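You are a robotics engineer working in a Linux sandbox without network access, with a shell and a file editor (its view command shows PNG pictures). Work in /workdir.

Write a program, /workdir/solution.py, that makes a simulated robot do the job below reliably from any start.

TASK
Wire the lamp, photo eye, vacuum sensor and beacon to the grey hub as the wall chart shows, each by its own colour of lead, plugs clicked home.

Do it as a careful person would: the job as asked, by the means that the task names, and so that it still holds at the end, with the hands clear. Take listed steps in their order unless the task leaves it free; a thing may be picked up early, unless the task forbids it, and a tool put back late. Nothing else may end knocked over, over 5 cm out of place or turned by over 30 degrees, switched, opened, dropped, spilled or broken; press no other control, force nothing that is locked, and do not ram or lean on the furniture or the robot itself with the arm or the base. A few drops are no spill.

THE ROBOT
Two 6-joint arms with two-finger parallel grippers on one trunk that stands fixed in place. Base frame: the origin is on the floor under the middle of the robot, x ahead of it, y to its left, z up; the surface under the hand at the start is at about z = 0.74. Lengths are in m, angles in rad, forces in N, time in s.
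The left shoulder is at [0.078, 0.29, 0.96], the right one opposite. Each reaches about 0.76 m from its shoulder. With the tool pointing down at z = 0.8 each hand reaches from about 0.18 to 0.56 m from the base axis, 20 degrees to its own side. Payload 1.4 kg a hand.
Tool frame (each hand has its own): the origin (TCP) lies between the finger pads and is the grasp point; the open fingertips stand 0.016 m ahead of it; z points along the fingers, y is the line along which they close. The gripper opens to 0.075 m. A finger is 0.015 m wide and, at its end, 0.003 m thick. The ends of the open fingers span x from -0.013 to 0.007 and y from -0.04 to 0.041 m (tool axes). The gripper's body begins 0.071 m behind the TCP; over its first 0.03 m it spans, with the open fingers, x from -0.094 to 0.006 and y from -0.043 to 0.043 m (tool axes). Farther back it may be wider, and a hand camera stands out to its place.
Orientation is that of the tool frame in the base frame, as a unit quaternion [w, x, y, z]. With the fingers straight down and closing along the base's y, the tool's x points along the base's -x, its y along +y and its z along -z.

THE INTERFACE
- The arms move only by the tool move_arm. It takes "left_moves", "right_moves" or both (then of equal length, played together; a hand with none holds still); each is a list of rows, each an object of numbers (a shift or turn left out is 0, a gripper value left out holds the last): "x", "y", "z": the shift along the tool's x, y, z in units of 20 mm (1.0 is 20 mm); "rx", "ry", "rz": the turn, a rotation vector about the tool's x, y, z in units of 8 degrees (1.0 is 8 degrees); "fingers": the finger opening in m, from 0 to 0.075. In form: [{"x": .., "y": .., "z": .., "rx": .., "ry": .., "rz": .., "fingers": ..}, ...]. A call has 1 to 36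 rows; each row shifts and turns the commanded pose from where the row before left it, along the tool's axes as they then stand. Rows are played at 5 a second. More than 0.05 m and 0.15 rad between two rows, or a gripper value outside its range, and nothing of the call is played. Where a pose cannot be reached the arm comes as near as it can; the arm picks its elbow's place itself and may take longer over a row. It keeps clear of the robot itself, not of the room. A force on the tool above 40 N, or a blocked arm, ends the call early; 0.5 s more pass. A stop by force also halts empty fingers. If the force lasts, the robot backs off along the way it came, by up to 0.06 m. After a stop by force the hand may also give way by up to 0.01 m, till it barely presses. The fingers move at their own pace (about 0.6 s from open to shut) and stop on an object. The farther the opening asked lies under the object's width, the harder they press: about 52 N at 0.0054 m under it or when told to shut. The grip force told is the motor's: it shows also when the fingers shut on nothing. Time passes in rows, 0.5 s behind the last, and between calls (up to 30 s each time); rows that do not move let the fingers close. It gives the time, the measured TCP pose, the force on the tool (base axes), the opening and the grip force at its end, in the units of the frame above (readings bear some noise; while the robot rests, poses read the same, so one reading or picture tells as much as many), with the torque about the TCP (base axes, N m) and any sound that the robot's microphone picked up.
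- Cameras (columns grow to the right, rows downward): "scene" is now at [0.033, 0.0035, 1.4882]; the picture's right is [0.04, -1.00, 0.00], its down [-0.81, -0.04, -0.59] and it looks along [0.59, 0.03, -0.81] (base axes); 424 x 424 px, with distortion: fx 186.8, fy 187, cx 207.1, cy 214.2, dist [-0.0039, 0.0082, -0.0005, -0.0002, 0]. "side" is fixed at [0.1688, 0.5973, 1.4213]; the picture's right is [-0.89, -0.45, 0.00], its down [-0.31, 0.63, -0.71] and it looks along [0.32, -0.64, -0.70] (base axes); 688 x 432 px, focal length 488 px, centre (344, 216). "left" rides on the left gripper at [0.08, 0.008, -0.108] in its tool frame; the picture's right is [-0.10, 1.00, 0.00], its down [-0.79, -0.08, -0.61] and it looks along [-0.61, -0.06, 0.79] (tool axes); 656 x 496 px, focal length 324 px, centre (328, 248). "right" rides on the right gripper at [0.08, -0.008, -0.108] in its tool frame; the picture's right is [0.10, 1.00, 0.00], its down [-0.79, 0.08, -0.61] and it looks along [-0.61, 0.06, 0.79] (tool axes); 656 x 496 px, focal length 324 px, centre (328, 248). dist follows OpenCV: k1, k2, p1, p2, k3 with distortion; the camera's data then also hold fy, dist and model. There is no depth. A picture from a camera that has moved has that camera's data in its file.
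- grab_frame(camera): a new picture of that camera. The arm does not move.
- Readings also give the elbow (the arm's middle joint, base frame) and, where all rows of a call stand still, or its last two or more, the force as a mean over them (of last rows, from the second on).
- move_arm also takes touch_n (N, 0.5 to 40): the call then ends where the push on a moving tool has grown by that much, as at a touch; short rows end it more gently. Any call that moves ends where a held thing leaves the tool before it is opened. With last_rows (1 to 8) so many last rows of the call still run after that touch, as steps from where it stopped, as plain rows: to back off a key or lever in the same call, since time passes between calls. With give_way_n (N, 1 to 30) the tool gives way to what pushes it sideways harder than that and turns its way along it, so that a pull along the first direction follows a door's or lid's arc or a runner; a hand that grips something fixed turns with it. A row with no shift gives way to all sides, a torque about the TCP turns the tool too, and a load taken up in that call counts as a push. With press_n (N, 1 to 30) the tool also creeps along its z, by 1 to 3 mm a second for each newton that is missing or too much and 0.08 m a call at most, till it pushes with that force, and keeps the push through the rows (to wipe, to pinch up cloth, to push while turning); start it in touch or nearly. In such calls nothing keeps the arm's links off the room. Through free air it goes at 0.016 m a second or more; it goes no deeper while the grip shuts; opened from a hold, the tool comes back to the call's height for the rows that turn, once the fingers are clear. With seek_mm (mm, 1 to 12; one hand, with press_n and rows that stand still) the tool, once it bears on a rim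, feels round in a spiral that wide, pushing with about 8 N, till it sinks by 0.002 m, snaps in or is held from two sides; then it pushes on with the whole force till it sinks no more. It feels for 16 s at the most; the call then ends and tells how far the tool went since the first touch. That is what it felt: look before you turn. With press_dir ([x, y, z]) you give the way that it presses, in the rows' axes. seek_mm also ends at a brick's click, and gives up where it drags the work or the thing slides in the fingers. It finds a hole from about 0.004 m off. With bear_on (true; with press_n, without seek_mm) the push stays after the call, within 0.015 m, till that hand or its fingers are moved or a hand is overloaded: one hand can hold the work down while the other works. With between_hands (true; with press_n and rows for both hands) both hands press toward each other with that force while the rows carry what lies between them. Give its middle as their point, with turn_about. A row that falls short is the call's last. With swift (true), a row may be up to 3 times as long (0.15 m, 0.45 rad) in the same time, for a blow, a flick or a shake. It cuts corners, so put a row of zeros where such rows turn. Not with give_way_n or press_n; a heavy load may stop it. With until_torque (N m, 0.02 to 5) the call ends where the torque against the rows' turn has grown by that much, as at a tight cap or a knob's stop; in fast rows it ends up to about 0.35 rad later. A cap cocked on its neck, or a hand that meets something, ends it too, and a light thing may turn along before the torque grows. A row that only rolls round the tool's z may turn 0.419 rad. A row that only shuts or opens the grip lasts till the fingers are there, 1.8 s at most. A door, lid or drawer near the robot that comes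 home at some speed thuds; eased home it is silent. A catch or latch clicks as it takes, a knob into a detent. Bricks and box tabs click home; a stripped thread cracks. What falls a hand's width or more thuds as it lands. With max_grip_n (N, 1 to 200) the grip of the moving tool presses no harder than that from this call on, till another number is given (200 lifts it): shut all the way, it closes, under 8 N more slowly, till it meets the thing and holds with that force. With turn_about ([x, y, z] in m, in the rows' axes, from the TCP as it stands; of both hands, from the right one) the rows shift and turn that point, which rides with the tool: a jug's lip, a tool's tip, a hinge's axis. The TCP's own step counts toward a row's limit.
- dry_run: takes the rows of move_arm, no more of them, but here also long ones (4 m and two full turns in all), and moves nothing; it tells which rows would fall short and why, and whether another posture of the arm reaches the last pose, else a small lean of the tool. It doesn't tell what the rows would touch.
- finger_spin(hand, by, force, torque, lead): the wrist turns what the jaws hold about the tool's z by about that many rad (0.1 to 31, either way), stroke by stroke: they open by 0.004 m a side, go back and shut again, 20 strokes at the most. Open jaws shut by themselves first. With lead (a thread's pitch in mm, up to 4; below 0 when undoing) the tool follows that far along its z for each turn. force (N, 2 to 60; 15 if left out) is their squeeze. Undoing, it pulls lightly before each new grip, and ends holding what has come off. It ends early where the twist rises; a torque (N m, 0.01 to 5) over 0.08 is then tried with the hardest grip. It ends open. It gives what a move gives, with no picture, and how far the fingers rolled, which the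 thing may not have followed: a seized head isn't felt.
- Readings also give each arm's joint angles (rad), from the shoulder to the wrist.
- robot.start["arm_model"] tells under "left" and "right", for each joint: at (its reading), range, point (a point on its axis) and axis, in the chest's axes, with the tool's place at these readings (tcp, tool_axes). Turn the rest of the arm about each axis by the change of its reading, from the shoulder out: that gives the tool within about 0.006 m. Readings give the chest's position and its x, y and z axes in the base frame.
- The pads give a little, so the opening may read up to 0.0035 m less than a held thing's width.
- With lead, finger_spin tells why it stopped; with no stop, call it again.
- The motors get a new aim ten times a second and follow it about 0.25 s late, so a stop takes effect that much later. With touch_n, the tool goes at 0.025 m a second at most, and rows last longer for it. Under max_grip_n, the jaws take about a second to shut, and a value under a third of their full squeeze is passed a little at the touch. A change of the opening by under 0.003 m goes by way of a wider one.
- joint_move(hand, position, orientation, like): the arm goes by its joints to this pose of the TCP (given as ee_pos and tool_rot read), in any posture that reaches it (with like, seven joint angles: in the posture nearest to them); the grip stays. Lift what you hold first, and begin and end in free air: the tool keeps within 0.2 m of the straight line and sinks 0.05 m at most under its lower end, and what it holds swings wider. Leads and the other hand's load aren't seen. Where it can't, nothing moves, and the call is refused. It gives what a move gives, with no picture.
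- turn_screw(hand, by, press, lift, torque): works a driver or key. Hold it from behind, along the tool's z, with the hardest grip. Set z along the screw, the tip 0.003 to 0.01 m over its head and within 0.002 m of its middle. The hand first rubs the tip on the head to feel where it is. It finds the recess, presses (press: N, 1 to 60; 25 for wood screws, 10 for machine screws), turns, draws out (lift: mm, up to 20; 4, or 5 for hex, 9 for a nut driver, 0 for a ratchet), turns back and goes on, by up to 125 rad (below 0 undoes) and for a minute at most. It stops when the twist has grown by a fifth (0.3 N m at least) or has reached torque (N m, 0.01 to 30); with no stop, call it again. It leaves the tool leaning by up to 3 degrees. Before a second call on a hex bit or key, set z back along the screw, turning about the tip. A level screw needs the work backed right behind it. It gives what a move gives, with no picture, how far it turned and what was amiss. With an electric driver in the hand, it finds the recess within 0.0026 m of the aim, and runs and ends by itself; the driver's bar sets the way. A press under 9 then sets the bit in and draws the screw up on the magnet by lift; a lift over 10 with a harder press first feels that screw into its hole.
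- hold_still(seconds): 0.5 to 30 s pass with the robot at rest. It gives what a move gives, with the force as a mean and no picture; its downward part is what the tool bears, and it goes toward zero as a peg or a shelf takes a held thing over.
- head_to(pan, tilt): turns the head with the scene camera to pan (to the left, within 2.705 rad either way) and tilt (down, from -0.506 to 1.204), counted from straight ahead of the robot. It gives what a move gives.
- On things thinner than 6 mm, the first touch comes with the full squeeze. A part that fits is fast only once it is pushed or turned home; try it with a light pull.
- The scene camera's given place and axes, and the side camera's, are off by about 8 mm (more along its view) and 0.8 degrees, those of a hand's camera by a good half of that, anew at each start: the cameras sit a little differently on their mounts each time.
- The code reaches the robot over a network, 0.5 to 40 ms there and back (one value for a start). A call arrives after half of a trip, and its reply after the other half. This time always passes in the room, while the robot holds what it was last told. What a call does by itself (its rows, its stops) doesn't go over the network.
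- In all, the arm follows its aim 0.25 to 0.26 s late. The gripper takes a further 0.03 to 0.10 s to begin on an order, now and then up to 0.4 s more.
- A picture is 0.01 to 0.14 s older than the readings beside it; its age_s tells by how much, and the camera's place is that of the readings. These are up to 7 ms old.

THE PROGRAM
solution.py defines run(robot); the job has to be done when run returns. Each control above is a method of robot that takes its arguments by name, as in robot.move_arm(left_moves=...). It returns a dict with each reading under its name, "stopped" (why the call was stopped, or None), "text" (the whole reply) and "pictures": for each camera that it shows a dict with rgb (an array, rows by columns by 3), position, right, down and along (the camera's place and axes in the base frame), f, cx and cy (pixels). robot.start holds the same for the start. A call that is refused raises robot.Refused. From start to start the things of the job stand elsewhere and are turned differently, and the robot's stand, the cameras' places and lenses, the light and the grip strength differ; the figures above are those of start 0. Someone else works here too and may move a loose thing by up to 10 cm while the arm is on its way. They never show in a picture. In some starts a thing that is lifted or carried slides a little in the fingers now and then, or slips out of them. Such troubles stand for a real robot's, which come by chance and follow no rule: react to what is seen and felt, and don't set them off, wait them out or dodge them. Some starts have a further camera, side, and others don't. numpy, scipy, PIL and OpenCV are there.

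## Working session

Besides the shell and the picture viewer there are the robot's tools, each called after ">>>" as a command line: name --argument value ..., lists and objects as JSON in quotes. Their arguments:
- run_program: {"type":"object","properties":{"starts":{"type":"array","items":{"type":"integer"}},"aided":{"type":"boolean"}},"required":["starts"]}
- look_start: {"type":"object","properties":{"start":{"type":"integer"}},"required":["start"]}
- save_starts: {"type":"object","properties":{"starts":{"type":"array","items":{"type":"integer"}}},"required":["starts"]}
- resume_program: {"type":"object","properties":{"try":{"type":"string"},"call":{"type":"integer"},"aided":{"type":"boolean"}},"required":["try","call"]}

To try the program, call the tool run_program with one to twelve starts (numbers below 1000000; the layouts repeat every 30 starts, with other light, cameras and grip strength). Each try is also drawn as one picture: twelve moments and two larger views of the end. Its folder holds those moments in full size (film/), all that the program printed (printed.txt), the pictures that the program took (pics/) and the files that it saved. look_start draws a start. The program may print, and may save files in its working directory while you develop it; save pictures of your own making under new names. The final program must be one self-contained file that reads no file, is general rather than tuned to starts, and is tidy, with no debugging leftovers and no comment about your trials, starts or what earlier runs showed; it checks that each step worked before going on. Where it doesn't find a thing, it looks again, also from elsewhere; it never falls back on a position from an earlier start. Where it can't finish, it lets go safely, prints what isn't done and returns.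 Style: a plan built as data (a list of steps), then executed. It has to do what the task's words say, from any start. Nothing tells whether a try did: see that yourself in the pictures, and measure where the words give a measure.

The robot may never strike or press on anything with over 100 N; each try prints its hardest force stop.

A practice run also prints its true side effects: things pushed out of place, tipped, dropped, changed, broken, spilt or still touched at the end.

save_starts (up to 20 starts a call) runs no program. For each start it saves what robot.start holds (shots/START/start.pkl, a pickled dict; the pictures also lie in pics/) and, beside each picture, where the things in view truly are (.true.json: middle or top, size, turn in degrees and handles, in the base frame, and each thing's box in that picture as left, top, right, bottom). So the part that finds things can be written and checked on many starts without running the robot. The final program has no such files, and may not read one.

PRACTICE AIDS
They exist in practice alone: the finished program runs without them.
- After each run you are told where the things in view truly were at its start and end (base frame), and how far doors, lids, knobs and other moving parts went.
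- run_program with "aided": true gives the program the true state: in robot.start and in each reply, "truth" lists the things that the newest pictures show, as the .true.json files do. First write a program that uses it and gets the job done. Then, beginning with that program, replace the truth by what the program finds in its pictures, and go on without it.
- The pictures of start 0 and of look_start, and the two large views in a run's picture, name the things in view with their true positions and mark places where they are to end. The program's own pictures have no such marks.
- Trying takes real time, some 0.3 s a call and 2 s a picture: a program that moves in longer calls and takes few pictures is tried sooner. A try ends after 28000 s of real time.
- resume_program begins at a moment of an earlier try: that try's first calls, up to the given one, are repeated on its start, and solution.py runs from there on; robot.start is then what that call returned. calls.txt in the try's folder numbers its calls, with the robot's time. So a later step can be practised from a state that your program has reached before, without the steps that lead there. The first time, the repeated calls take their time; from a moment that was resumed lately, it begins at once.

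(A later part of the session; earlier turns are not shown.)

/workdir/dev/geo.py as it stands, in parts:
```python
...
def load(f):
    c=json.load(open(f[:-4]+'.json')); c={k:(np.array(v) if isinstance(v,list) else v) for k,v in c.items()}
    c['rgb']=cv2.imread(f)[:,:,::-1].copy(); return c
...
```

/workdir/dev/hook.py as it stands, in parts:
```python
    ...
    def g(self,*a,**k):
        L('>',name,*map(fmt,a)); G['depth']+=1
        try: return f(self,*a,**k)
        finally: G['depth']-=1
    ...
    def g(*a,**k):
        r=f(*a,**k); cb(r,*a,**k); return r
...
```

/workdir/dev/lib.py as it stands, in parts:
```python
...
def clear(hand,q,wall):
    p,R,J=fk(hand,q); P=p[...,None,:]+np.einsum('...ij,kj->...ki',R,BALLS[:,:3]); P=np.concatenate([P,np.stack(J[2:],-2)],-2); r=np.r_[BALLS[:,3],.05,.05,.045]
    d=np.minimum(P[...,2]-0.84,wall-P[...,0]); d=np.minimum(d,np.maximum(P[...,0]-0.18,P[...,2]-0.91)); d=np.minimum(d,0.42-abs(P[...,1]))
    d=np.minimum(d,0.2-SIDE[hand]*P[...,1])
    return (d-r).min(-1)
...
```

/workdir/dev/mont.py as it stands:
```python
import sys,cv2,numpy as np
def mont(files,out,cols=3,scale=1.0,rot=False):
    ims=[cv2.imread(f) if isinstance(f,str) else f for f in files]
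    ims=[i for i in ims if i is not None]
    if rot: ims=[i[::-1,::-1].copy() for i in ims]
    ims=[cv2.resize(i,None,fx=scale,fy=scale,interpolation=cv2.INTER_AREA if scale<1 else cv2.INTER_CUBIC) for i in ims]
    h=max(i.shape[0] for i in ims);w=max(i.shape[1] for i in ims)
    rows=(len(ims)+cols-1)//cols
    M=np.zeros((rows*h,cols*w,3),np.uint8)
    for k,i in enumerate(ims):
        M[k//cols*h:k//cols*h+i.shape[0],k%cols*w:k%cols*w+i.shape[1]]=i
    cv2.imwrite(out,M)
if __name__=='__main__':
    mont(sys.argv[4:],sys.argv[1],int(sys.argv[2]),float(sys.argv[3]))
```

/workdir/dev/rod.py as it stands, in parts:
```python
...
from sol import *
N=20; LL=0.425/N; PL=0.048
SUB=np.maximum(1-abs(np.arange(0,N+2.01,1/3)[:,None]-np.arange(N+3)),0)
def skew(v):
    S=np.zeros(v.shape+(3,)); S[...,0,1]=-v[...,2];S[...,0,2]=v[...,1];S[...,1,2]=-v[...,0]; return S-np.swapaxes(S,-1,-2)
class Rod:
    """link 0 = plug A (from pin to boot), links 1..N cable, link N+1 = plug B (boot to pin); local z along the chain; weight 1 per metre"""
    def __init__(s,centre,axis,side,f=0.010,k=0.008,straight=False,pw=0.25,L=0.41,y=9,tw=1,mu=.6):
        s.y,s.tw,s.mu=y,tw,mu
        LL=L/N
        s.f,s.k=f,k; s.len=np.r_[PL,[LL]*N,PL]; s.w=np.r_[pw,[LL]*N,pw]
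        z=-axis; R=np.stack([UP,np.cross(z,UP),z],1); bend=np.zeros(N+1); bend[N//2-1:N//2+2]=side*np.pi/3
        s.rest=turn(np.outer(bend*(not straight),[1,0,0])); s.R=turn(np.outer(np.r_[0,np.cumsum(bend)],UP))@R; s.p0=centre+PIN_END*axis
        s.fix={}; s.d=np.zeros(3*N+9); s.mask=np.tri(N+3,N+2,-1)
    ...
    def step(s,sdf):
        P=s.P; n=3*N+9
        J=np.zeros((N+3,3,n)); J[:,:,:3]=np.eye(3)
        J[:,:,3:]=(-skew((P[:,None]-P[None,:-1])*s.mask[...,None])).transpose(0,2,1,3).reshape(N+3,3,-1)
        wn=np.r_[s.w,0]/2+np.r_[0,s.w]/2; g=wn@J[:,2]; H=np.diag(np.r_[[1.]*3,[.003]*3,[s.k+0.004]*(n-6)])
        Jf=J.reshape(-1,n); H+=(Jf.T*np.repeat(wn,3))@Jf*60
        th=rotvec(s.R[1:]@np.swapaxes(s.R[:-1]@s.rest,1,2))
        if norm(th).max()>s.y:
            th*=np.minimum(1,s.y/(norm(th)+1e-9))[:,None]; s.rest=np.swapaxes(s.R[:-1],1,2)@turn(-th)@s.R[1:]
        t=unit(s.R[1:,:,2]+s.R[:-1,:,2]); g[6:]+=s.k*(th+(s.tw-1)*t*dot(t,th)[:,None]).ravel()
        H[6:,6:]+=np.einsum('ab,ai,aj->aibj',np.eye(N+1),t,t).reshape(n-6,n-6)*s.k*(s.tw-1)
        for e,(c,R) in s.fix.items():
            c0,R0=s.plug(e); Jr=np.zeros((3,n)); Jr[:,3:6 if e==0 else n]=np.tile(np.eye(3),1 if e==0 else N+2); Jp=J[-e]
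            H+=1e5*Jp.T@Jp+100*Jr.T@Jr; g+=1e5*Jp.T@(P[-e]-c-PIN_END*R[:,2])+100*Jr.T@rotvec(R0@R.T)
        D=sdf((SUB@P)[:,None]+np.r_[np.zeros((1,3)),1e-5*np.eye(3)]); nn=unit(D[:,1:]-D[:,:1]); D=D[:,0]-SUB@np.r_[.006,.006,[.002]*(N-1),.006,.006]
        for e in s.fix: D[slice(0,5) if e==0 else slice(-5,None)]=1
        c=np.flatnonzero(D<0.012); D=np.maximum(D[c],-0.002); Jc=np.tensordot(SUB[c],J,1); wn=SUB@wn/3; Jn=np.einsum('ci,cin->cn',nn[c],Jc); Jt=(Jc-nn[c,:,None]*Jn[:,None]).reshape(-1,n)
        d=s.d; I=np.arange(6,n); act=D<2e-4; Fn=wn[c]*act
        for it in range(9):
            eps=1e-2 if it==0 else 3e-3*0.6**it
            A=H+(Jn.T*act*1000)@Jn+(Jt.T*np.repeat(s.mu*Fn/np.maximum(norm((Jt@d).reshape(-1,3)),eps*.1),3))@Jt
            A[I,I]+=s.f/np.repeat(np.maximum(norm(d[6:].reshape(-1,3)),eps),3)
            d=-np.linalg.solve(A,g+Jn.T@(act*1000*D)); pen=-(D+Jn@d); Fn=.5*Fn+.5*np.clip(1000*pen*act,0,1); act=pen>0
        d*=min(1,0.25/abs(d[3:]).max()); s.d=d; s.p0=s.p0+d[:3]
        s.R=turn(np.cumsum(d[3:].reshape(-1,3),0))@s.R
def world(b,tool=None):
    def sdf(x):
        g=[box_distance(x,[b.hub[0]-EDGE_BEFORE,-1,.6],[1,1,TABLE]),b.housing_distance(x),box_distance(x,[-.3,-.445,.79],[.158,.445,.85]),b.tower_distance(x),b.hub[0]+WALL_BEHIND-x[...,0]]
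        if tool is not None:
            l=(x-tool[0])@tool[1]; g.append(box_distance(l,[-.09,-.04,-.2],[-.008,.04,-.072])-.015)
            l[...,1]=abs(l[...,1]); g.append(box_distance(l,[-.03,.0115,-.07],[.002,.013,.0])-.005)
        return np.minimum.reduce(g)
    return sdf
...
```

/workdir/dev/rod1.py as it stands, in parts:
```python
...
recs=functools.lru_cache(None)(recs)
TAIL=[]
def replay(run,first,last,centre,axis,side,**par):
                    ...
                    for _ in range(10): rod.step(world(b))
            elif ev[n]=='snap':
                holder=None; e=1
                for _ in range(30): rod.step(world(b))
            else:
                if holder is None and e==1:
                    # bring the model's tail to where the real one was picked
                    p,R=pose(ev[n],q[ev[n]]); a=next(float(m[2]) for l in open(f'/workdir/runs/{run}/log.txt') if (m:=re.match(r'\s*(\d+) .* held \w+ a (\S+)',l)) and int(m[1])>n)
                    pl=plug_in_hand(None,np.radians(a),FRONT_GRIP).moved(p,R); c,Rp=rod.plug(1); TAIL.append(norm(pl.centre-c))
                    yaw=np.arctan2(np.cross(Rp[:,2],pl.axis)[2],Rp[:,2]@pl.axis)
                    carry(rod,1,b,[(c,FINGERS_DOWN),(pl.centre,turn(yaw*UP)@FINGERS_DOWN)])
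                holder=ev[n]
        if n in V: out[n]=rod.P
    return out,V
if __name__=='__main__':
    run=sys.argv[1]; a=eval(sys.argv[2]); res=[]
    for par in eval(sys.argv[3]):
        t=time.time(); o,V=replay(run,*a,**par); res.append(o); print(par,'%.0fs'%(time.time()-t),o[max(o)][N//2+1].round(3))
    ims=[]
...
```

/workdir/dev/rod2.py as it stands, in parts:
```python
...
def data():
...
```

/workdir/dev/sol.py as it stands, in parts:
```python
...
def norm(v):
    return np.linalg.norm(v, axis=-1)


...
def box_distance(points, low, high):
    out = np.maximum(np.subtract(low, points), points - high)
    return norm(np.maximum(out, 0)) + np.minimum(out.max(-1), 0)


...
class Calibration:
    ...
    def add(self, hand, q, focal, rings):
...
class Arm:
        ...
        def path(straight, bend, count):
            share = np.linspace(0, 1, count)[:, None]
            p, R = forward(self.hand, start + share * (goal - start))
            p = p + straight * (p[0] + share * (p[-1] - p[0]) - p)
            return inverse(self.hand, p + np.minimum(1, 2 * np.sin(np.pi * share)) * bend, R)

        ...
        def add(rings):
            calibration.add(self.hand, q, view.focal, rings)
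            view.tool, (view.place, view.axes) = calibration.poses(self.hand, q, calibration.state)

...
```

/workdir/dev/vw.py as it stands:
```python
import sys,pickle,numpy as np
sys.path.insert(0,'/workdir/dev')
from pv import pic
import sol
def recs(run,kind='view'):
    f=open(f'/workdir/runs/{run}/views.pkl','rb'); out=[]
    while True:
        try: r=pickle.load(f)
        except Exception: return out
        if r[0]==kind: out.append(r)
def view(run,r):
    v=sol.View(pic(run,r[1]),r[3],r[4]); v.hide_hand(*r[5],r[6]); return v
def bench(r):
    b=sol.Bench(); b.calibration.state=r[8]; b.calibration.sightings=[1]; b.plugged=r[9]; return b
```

View /tmp/m.png

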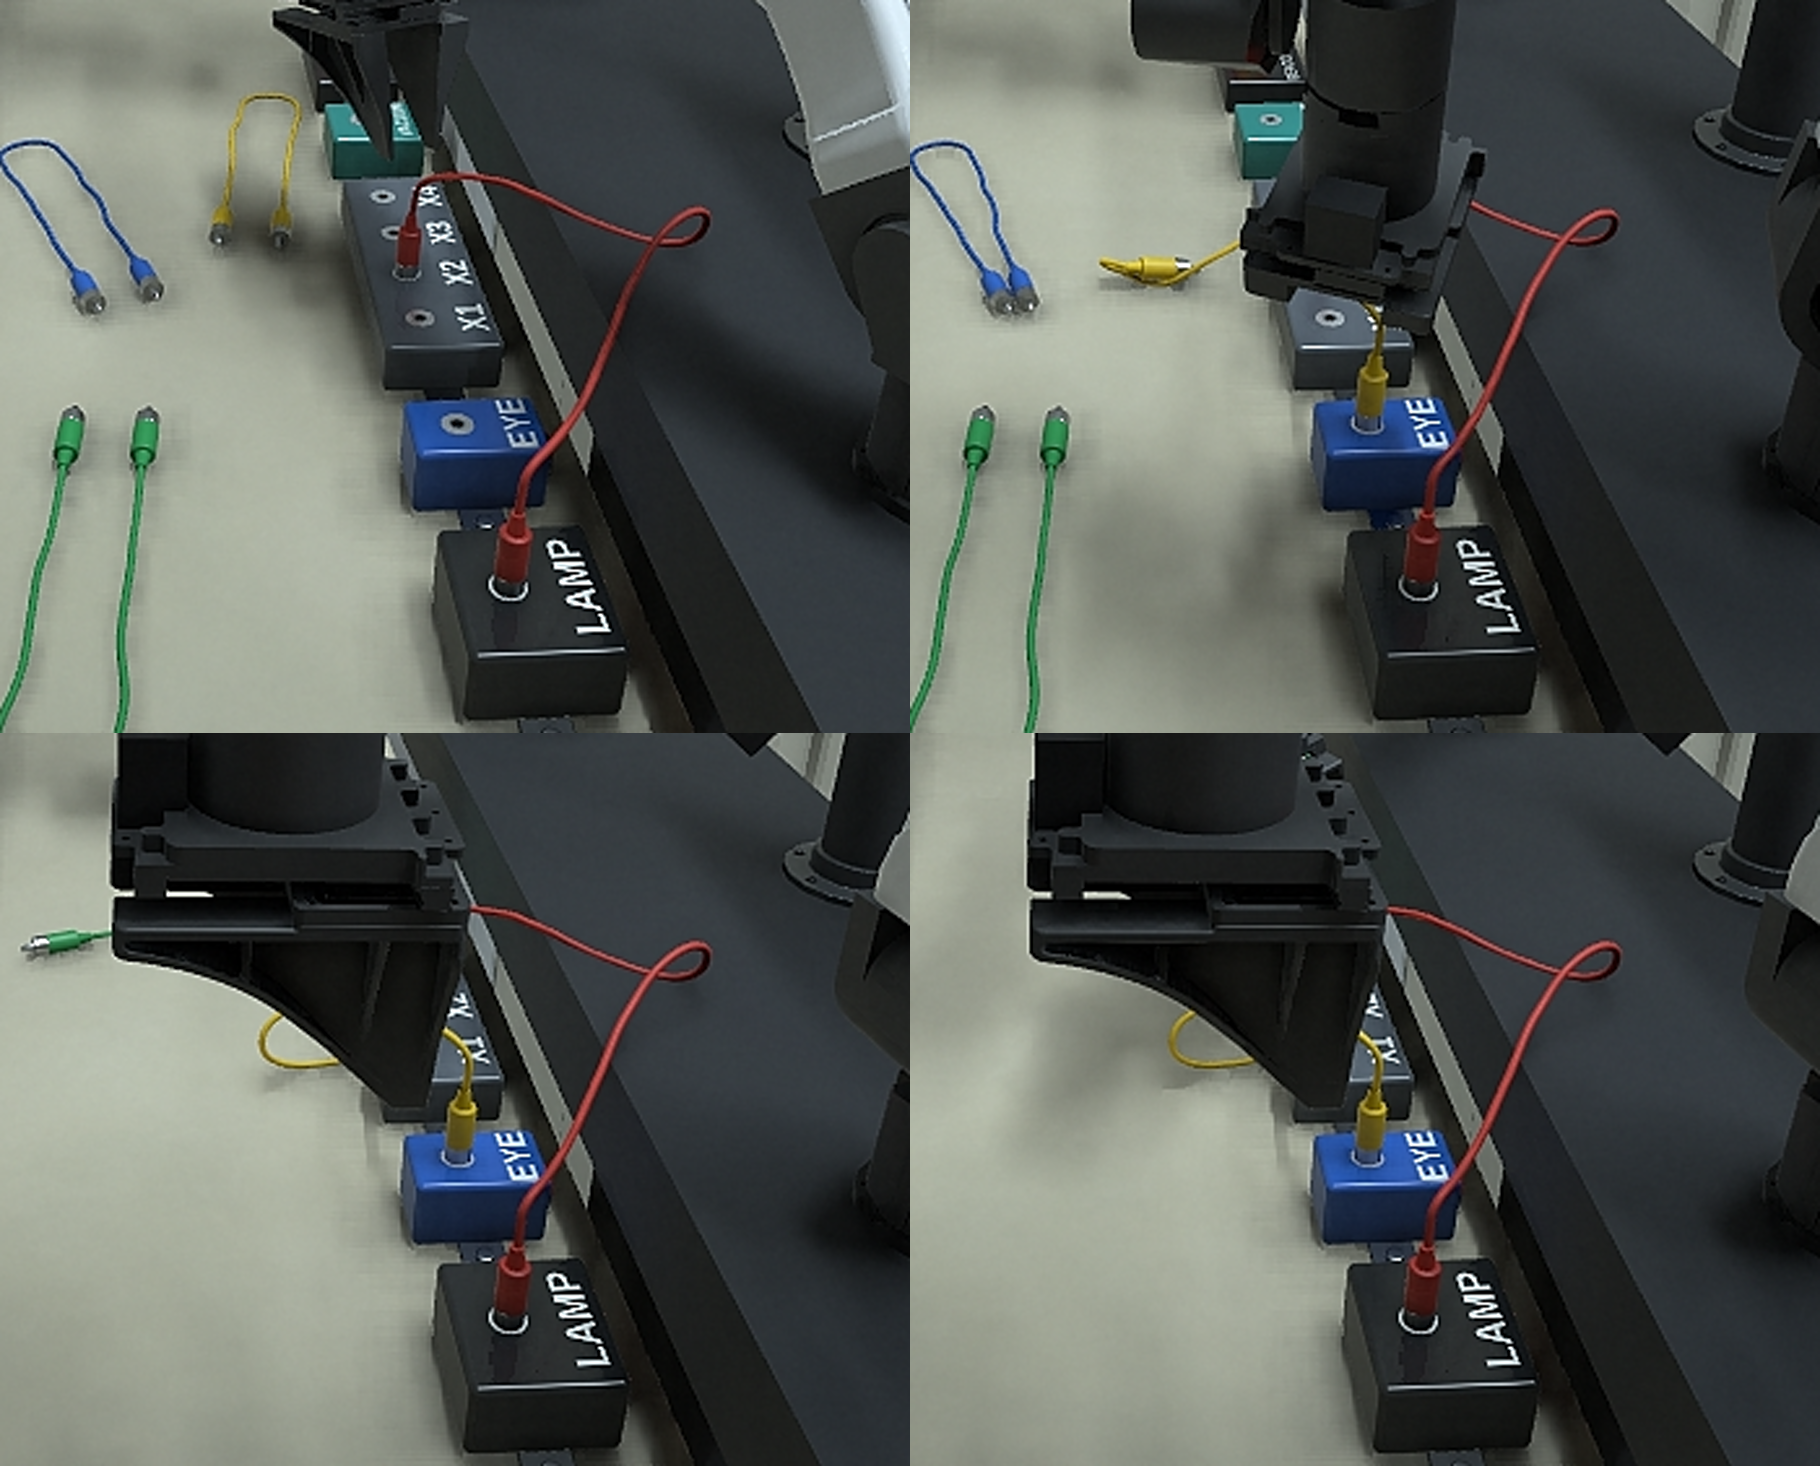

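```bash
cd /workdir/dev && python3 - <<'E'
s=open('rod.py').read()
s=s.replace("""N=20; LL=0.425/N; PL=0.048
SUB=np.maximum(1-abs(np.arange(0,N+2.01,1/3)[:,None]-np.arange(N+3)),0)
""","")
s=s.replace("y=9,tw=1,mu=.6):","y=9,tw=1,mu=.6,N=20,stub=0,hp=3):")
s=s.replace("""        LL=L/N
        s.f,s.k=f,k;""","""        LL=(L-2*stub)/N; PL=.048+stub; s.N=N; s.stub=stub
        s.SUB=np.maximum(1-abs(np.r_[np.array([.01,.025,.04])/PL,np.arange(1,N+1.01,1/4),N+2-np.array([.04,.025,.01])/PL][:,None]-np.arange(N+3)),0); s.rad=np.r_[[.0069]*3,[.002]*(4*N+1),[.0069]*3]
        s.f,s.k=f,k*.0205/LL;""")
s=s.replace("bend[N//2-1:N//2+2]=side*np.pi/3","bend=np.clip(hp/2*.0205/LL+.5-abs(np.arange(N+1)-N/2),0,1); bend*=side*np.pi/bend.sum()")
s=s.replace("P=s.P; n=3*N+9","P=s.P; N=s.N; SUB=s.SUB; n=3*N+9")
s=s.replace("wn=np.r_[s.w,0]/2+np.r_[0,s.w]/2; g=","wn=np.r_[s.w,0]/2+np.r_[0,s.w]/2; sh=s.w[0]*(.5-.026/s.len[0]); wn[[0,-1]]+=sh; wn[[1,-2]]+=s.stub-sh; g=")
s=s.replace("D[:,0]-SUB@np.r_[.006,.006,[.002]*(N-1),.006,.006]","D[:,0]-s.rad").replace("slice(0,5) if e==0 else slice(-5,None)","slice(0,4) if e==0 else slice(-4,None)").replace("wn=SUB@wn/3","wn=SUB@wn/4")
a=s.index("            l=(x-tool[0])"); b=s.index("        return np.minimum.reduce(g)")
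s=s[:a]+"""            l=(x-tool[0])@tool[1]; g.append(box_distance(l,[-.084,-.033,-.2],[-.004,.033,-.081])-.01)
            X,Y,Z=l[...,0],abs(l[...,1])-.0069,l[...,2]-.016
            h=np.stack([-Y,Y-.004+.25*Z,X-.007,Z,-.75*(X+.0055)+.66*Z,-.09-Z])+.002
            g.append(np.sqrt((np.maximum(h,0)**2).sum(0))+np.minimum(h.max(0),0)-.002)
"""+s[b:]
open('rod.py','w').write(s)
s=open('rod1.py').read(); s=s.replace("o[max(o)][N//2+1]","o[max(o)][len(o[max(o)])//2]"); open('rod1.py','w').write(s)
E
cat > rod4.py <<'E'
from rod2 import *
def data4():
    if os.path.exists('/tmp/rod4.pkl'): return pickle.load(open('/tmp/rod4.pkl','rb'))
    C=data()+[dict(run='031_start61',first=1,last=102,col='red',snaps=2,c=np.array([.274,.091,.746]),yaw=-103,side=-1,obs={})]
    for c in C:
        c['im']={}; last=-9
        for r in recs(c['run']):
            if c['first']+10<r[1]<=c['last'] and r[1]>last+2 and not (c['run'][:3]=='031' and r[1] in (56,103)):
                last=r[1]; v=view(c['run'],r)
                dt=cv2.distanceTransform(1-v.mask[c['col']],cv2.DIST_L2,5); dt[v.free==0]=-1
                c['im'][r[1]]=(dt[::3,::3].astype(np.float16),v.place,v.axes,v.focal,v.middle)
    pickle.dump(C,open('/tmp/rod4.pkl','wb')); return C
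C=data4()
REAL=np.array([-6,8,-15,-6,np.nan,np.nan,-16,-3,-10,-16,-17,-8,-7,12,-8,-7,-7,-16,-12,-10])
def score(par):
    S=[];I=[]; TAIL.clear(); A=[]
    for c in C:
        o,V=replay(c['run'],c['first'],c['last'],c['c'],c['yaw'],c['side'],**par)
        for n,t in c['obs'].items(): P=o[n][1:-1]; S.append(min(norm(P.mean(0)-t[:3]),.05)+min(abs(P[:,2].max()+.002-t[3]),.03))
        for n,(dt,pl,ax,f,mid) in c['im'].items():
            P=o[n]; P=np.concatenate([P[1:-2]+t*(P[2:-1]-P[1:-2]) for t in (0,.5)]); l=(P-pl)@ax; l=l[l[:,2]>.02]; u=((l[:,:2]/l[:,2:]*f+mid)/3).round().astype(int)
            ok=(u>=0).all(1)&(u<dt.shape[::-1]).all(1); d=dt[u[ok,1],u[ok,0]]*l[ok,2]/f; d=d[d>=0]
            if len(d): I.append(np.minimum(d,.03).mean())
        P=o[max(o)]; A.append((P[len(P)//2]-bench(V[max(V)]).hub)[0] if c['snaps']==2 else np.nan)
    A=100*np.array(A)
    return '%s truth %.1f img %.2f tail %.0f ap %.1f | %s'%(' '.join('%s=%.3g'%kv for kv in par.items()),1000*np.mean(S),1000*np.mean(I),1000*np.mean(np.minimum(TAIL,.08)),np.nanmean(np.minimum(abs(A-REAL),10)),' '.join('%.0f'%a for a in A if a==a))
if __name__=='__main__':
    from multiprocessing import Pool
    with Pool(2) as p:
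        for s in p.imap(score,eval(sys.argv[1])): print(s,flush=True)
E
time python3 rod4.py "[dict(f=.004,k=.03)]+[dict(f=f,k=k,N=14,stub=.025) for f,k in ((.004,.03),(.001,.03),(.001,.015),(.004,.015),(.01,.015),(.01,.005),(.02,.005),(.001,.06),(.01,.03))]"
```

```text
f=0.004 k=0.03 truth 41.5 img 10.57 tail 45 ap 4.3 | 11 -9 -16 -7 -15 -5 -10 -14 11 -8 -5 -8 -0 -4 10 -17 -13 -5
f=0.004 k=0.03 N=14 stub=0.025 truth 47.8 img 10.80 tail 46 ap 4.9 | -8 3 1 -12 -10 -6 9 -9 9 -3 -10 -5 -3 -8 -8 -14 -12 -7
f=0.001 k=0.03 N=14 stub=0.025 truth 46.4 img 10.48 tail 46 ap 5.6 | -8 9 14 -15 -6 -6 7 -1 8 8 -8 -1 -4 -5 -9 -14 -11 -6
f=0.001 k=0.015 N=14 stub=0.025 truth 41.8 img 10.30 tail 49 ap 5.1 | -7 -8 -12 -9 -14 -0 6 -11 8 -10 -5 -14 0 -5 -10 -13 -4 -5
f=0.004 k=0.015 N=14 stub=0.025 truth 41.5 img 10.58 tail 44 ap 5.0 | -8 -10 -12 -1 -11 -4 -7 -11 4 -7 -5 -9 -2 -5 6 -13 -7 -3
f=0.01 k=0.015 N=14 stub=0.025 truth 46.6 img 10.61 tail 45 ap 6.8 | -8 -9 0 -1 -0 -1 -5 -0 -8 3 -5 -9 0 -6 7 -10 -7 -4
f=0.01 k=0.005 N=14 stub=0.025 truth 48.1 img 11.86 tail 47 ap 8.4 | -2 -6 5 11 6 3 -3 5 -1 -0 -1 5 4 -0 -1 3 2 2
f=0.02 k=0.005 N=14 stub=0.025 truth 49.5 img 11.84 tail 43 ap 7.8 | -5 -7 -2 12 8 -1 -0 7 -2 -1 -2 -11 10 -4 6 6 -8 -2
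f=0.001 k=0.06 N=14 stub=0.025 truth 59.9 img 12.44 tail 53 ap 7.5 | -1 6 9 -4 8 -1 9 5 8 4 -3 -1 1 7 5 -2 -10 -0
f=0.01 k=0.03 N=14 stub=0.025 truth 49.5 img 11.84 tail 48 ap 5.8 | -8 -3 -5 -8 -7 -5 -2 -9 10 -3 -12 -12 -4 -5 10 -14 -11 -5/workdir/dev/rod4.py:11: RuntimeWarning: overflow encountered in cast
  c['im'][r[1]]=(dt[::3,::3].astype(np.float16),v.place,v.axes,v.focal,v.middle)

real	1m27.255s
user	2m26.258s
sys	0m0.578s
```

```bash
cd /workdir/dev && sed -i 's/TAIL.append(norm(pl.centre-c))/TAIL.append(norm(pl.centre-c)); TAILS.append([np.r_[1000*(x-centre)[:2],np.degrees(np.arctan2(a[1],a[0]))] for x,a in ((pl.centre,pl.axis),(c,Rp[:,2]))])/; s/^TAIL=\[\]/TAIL=[]; TAILS=[]/' rod1.py && cat > rod5.py <<'E'
from rod4 import *
for c in C:
    if c['snaps']<2: continue
    TAILS.clear()
    for par in eval(sys.argv[1]): replay(c['run'],c['first'],c['last'],c['c'],c['yaw'],c['side'],**par)
    n=len(eval(sys.argv[1])); T=TAILS[::len(TAILS)//n]
    print(c['run'][-2:],'%-6s'%c['col'],'%4.0f %2d'%(c['yaw'],c['side']),' | '.join('%4.0f %4.0f %4.0f'%tuple(t) for t in [T[0][0]]+[t[1] for t in T]))
E
python3 rod5.py "[dict(f=.004,k=.03),dict(f=.001,k=.015,N=14,stub=.025),dict(f=.001,k=.03,pw=.1),dict(f=.001,k=.03,pw=.6,mu=1)]"
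```

```text
34 green  -111  1  -27 -101  -53 |  -83  -51  -87 |  -22   11  -41 |  -84 -104  -90 |  -32    6 -113
34 red     -66  1  -47  -65  -73 |  -25   43  -21 |  -23  -14  -68 |   26  -85  -20 |  -20  -44  -79
34 yellow   65  1   54   92   -7 |   41   23   12 |   30    4    9 |   84   73    8 |   31   11   22
34 blue     77  1 -155   35  106 |   29    8   52 |   34   -6   34 |   27    0   40 |   30   -4   57
47 yellow   72  1  127  104    5 |   59   54   20 |   49   -4   -2 |   73   53   -8 |   30   -2    2
47 blue     96  1   -3  127   39 |    5   14   10 |   43   -3   -2 |   -9   13   14 |   39    7   20
58 red     -87  1   17   31  -35 |  -42  -23  -60 |  -32   -5  -64 |  -41  -36  -62 |  -33   -9  -66
58 yellow   79  1   86   40   22 |   78   71   20 |   54   -7    7 |  102   86   -4 |   32   -1   17
58 blue    120  1  -44   71   14 |   12   40  -12 |   60   21  -18 |  -29   30   24 |   38   29   52
58 green  -100 -1   22  -58    0 |   41  -59   10 |   36  -12   38 |   35  -60   18 |   35  -16   10
61 red    -103 -1   80  -62  -26 |   23  -49  -54 |   37  -13  -72 |   32  -80  -50 |   31   -9  -87
61 yellow   82  1   59   60   19 |   67   77   27 |   54   -1   28 |   91   94   16 |   41    3   59
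61 blue    109 -1  -81    5   56 |  -67   37   61 |  -23  -17   28 |  -97   26   66 |  -33  -11   60
61 green   -94 -1  -28 -204   43 |  -54 -170   59 |  -62 -181   63 |  -46 -182   59 |  -11 -119   63
70 red    -100 -1   41 -165    6 |   -9  -94  161 |   45   11   48 |  -11 -124 -149 |   24    5   99
70 yellow  100  1   52   40    8 |   54   75   27 |   52   18   -1 |   75   86    3 |   40   18   53
70 blue     71  1   16   13   18 |  -12  -21   19 |   39  -19   14 |  -32  -35   14 |   34   -4   41
61 red    -103 -1   52  -84  -49 |   41  -42  -63 |   46  -10  -59 |   43  -49  -68 |   35   -8  -73
```

```bash
cd /workdir/dev && time python3 rod4.py "[dict(f=10**r.uniform(-3.3,-2.2),k=10**r.uniform(-1.9,-1.45),pw=10**r.uniform(-1.3,-.6),mu=r.uniform(.3,1.1),tw=10**r.uniform(-.4,.6),stub=r.choice([0,.01,.02]),N=16,hp=r.uniform(2,3.5)) for r in [np.random.default_rng(0)] for _ in range(32)]" > /tmp/rs.txt; awk '{print $10/42+$12/10.5*2+$14/45+$16/8, $0}' /tmp/rs.txt | sort -n | cut -c1-190 | head -14
```

```text
4.52004 f=0.00322 k=0.0263 pw=0.225 mu=0.392 tw=2.13 stub=0.02 N=16 hp=3.39 truth 40.9 img 10.05 tail 47 ap 4.7 | -7 7 -12 -10 -10 -6 6 -8 10 2 -9 -1 -4 -6 -10 -15 -11 -4
4.55298 f=0.00221 k=0.0224 pw=0.185 mu=0.748 tw=0.773 stub=0.01 N=16 hp=3.23 truth 40.8 img 10.60 tail 45 ap 4.5 | -9 -10 -14 -9 -14 -5 -9 -14 6 9 -4 -14 1 -4 -11 -15 -10 -4
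4.59849 f=0.00594 k=0.0281 pw=0.0825 mu=0.516 tw=2.9 stub=0.01 N=16 hp=3.32 truth 39.6 img 10.34 tail 50 ap 4.6 | 11 4 -12 -2 -12 -1 7 -11 -13 -2 -5 -2 -2 -10 -1 -16 -11 -7
4.62139 f=0.00124 k=0.0228 pw=0.0842 mu=0.775 tw=0.867 stub=0.02 N=16 hp=3.34 truth 40.4 img 10.63 tail 46 ap 4.9 | -9 4 -14 -13 -14 7 -3 -14 8 7 -5 -5 1 -5 -11 -16 -10 -6
4.62532 f=0.000965 k=0.0162 pw=0.21 mu=0.481 tw=0.53 stub=0.02 N=16 hp=2.43 truth 41.8 img 10.41 tail 46 ap 5.0 | -6 -9 -12 -10 -15 4 -8 -11 -0 3 -4 -15 0 -4 -9 -13 -9 -4
4.63206 f=0.00312 k=0.0217 pw=0.0826 mu=0.689 tw=3.09 stub=0.01 N=16 hp=3.4 truth 42.6 img 10.71 tail 44 ap 4.8 | 7 7 -14 -0 -13 -1 7 -11 -1 -1 -5 4 -2 -4 -3 -16 -8 -6
4.66067 f=0.00245 k=0.034 pw=0.0909 mu=0.742 tw=1.56 stub=0.01 N=16 hp=3.27 truth 40.5 img 10.43 tail 46 ap 5.5 | -5 9 11 -14 -7 -6 -0 -7 12 8 -4 -2 -2 -8 -4 -15 -12 -5
4.67179 f=0.000724 k=0.0192 pw=0.217 mu=0.334 tw=2.65 stub=0.02 N=16 hp=3.24 truth 42.1 img 10.93 tail 45 ap 4.7 | -8 6 -15 -11 -14 -8 6 14 5 8 -5 7 -4 -8 -11 -15 -6 -3
4.67258 f=0.000891 k=0.024 pw=0.0574 mu=0.966 tw=2.44 stub=0.01 N=16 hp=2.36 truth 42.8 img 10.73 tail 46 ap 4.7 | 12 9 -15 -12 -16 -1 -9 -3 1 9 -5 10 12 -10 10 -15 -8 -7
4.69238 f=0.00318 k=0.0221 pw=0.226 mu=0.953 tw=0.401 stub=0.02 N=16 hp=3.29 truth 43.3 img 10.21 tail 48 ap 5.2 | 6 -9 -14 -9 -13 -5 -7 -13 6 1 -5 -13 -1 -4 4 -15 -13 -3
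4.69425 f=0.00153 k=0.0339 pw=0.112 mu=0.64 tw=1.66 stub=0.01 N=16 hp=3.49 truth 39.8 img 10.30 tail 46 ap 6.1 | 3 9 -11 -15 -1 -6 -1 7 12 10 -4 7 12 -6 9 -15 -12 -4
4.70817 f=0.00217 k=0.0154 pw=0.117 mu=0.719 tw=0.489 stub=0.02 N=16 hp=3.47 truth 40.8 img 10.97 tail 46 ap 5.0 | -6 -9 -12 -5 -13 -5 -7 -11 2 5 -5 -12 -1 -4 -1 -13 -8 -3
4.7181 f=0.000717 k=0.0252 pw=0.159 mu=0.434 tw=0.99 stub=0.02 N=16 hp=2.84 truth 42.7 img 10.77 tail 45 ap 5.2 | -9 3 -15 -14 -14 -5 7 -4 7 7 -5 -3 13 -9 -11 -16 -11 -7
4.7304 f=0.00477 k=0.0295 pw=0.109 mu=0.486 tw=2.52 stub=0 N=16 hp=3.39 truth 43.0 img 10.87 tail 50 ap 4.2 | 1 2 -15 -2 -14 6 6 -11 -15 -6 -6 2 -0 -8 -2 -17 -10 -8
real	4m3.666s
user	7m30.460s
sys	0m0.270s
```

```bash
cd /workdir/dev && cat > lay.py <<'E'
import json,glob,numpy as np
def layout(s):
    P={};Ld={}
    for f in glob.glob(f'/workdir/shots/{s}/pics/*.true.json'):
        for t in json.load(open(f))['things']:
            c,k=t['name'].split()
            if k=='plug': P.setdefault(c,set()).add(tuple(t['centre']))
            else: Ld[c]=np.array(t['centre'])
    return {c:(np.array(sorted(P[c])),Ld[c]) for c in P if c in Ld and len(P[c])==2}
if __name__=='__main__':
    for s in range(30):
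        L=layout(s); m=np.mean([l for p,l in L.values()],0)
        print(s,len(L),m[:2].round(3),' '.join('%s(%3.0f %4.0f %4.0f)'%(c[0],*(1000*(p.mean(0)-m)[:2]),np.degrees(np.arctan2(*(p.mean(0)-l)[1::-1]))) for c,(p,l) in sorted(L.items())))
E
python3 lay.py
```

```text
0 4 [0.495 0.049] b(  3  -50  114) g( 12   42 -117) r(-76   79  -92) y(-89  -71  103)
1 4 [0.378 0.012] b( 29  -52  110) g( 31  103  -95) r(-66   69 -103) y(-62 -124   83)
2 4 [0.528 0.064] b( 78  -26   84) g( 28  101 -122) r(-69   38  -91) y(-78  -95   83)
3 4 [0.39  0.104] b( 45  -73   62) g( 96   25 -101) r(-52   89  -84) y(-39  -52   91)
4 4 [ 0.429 -0.012] b(116   -6   69) g(-13   27 -112) r(-37  124  -83) y(-31 -144   81)
5 4 [0.436 0.004] b(-28  -40  111) g( 21  108 -111) r(-73   62 -113) y(-79 -122   94)
6 4 [0.402 0.124] b( 69  -74   77) g( 79  109  -71) r(-44   86 -108) y(-53 -107   82)
7 4 [0.386 0.07 ] b(111  -76   71) g( 47  102  -82) r(-36   81  -80) y(-34 -109   90)
8 4 [ 0.474 -0.059] b( 45  -41   87) g( 40   39  -91) r(-64   96 -108) y(-64  -87   92)
9 4 [ 0.479 -0.032] b( 54 -101  114) g( 43   84  -85) r(-77  139 -103) y(-69 -131   80)
10 4 [0.58  0.119] b( 61  -41   68) g( 37  131 -118) r(-76   58 -103) y(-76 -138   96)
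11 4 [0.371 0.083] b( 52    5   77) g( 48  103  -87) r(-64  -10 -108) y(-84 -105  110)
12 4 [0.404 0.036] b( 48 -109   93) g( 88   48  -63) r(-53   98 -104) y(-41  -20   80)
13 4 [ 0.462 -0.055] b( 43  -45  105) g( 43  126  -75) r(-65   19  -89) y(-43 -104  100)
14 4 [0.505 0.051] b( 51  -45   94) g( 45  124  -84) r(-56   29  -98) y(-37 -106   83)
15 4 [0.444 0.042] b( 56  -88   55) g(-40   50 -125) r(-38  122  -91) y(-41  -92  122)
16 4 [ 0.49  -0.011] b( 26  -79  116) g( 30  160 -116) r(-77   -1  -96) y(-82  -84   79)
17 4 [0.349 0.036] b( 83  -54   95) g(-38   13 -105) r(-28  136  -88) y(-28  -94   77)
18 4 [0.475 0.013] b( 59  -91   84) g( 18   71 -118) r(-80   92  -87) y(-61  -58  101)
19 4 [ 0.494 -0.023] b( 85  -57  104) g( 38   16  -62) r(-37  116  -93) y(-31  -66   76)
20 4 [0.458 0.023] b( 66   36  117) g(-22   86  -93) r(-44  -23  -82) y(-43 -108   87)
21 4 [0.394 0.048] b( 33 -116   76) g( 46  113  -97) r(-44   37  -88) y(-34  -41   99)
22 4 [0.5   0.016] b( 49  -66   99) g( 49  108  -81) r(-39   66  -83) y(-31 -105   85)
23 4 [0.46  0.058] b( 41  -87   81) g( 70   47  -74) r(-56   74 -108) y(-44  -20   92)
24 4 [0.517 0.1  ] b( 56  -34  104) g( 74   90  -90) r(-61   16  -82) y(-57  -79   79)
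25 4 [0.501 0.09 ] b( 29  -53   64) g( 78   71 -115) r(-36   53  -93) y(-65  -78   85)
26 4 [ 0.42  -0.088] b( 28  -91   77) g( 73   58 -109) r(-65   68  -97) y(-71  -29   92)
27 4 [0.478 0.11 ] b( 57  -92  112) g( 60   50  -75) r(-77   98 -105) y(-62  -61   77)
28 4 [ 0.564 -0.005] b( 35  -13  121) g( 10  135  -97) r(-50   -3  -84) y(-48 -137   82)
29 4 [0.335 0.045] b( 17  -12   89) g( 66   74  -80) r(-34   72  -99) y(-44 -132   89)
```

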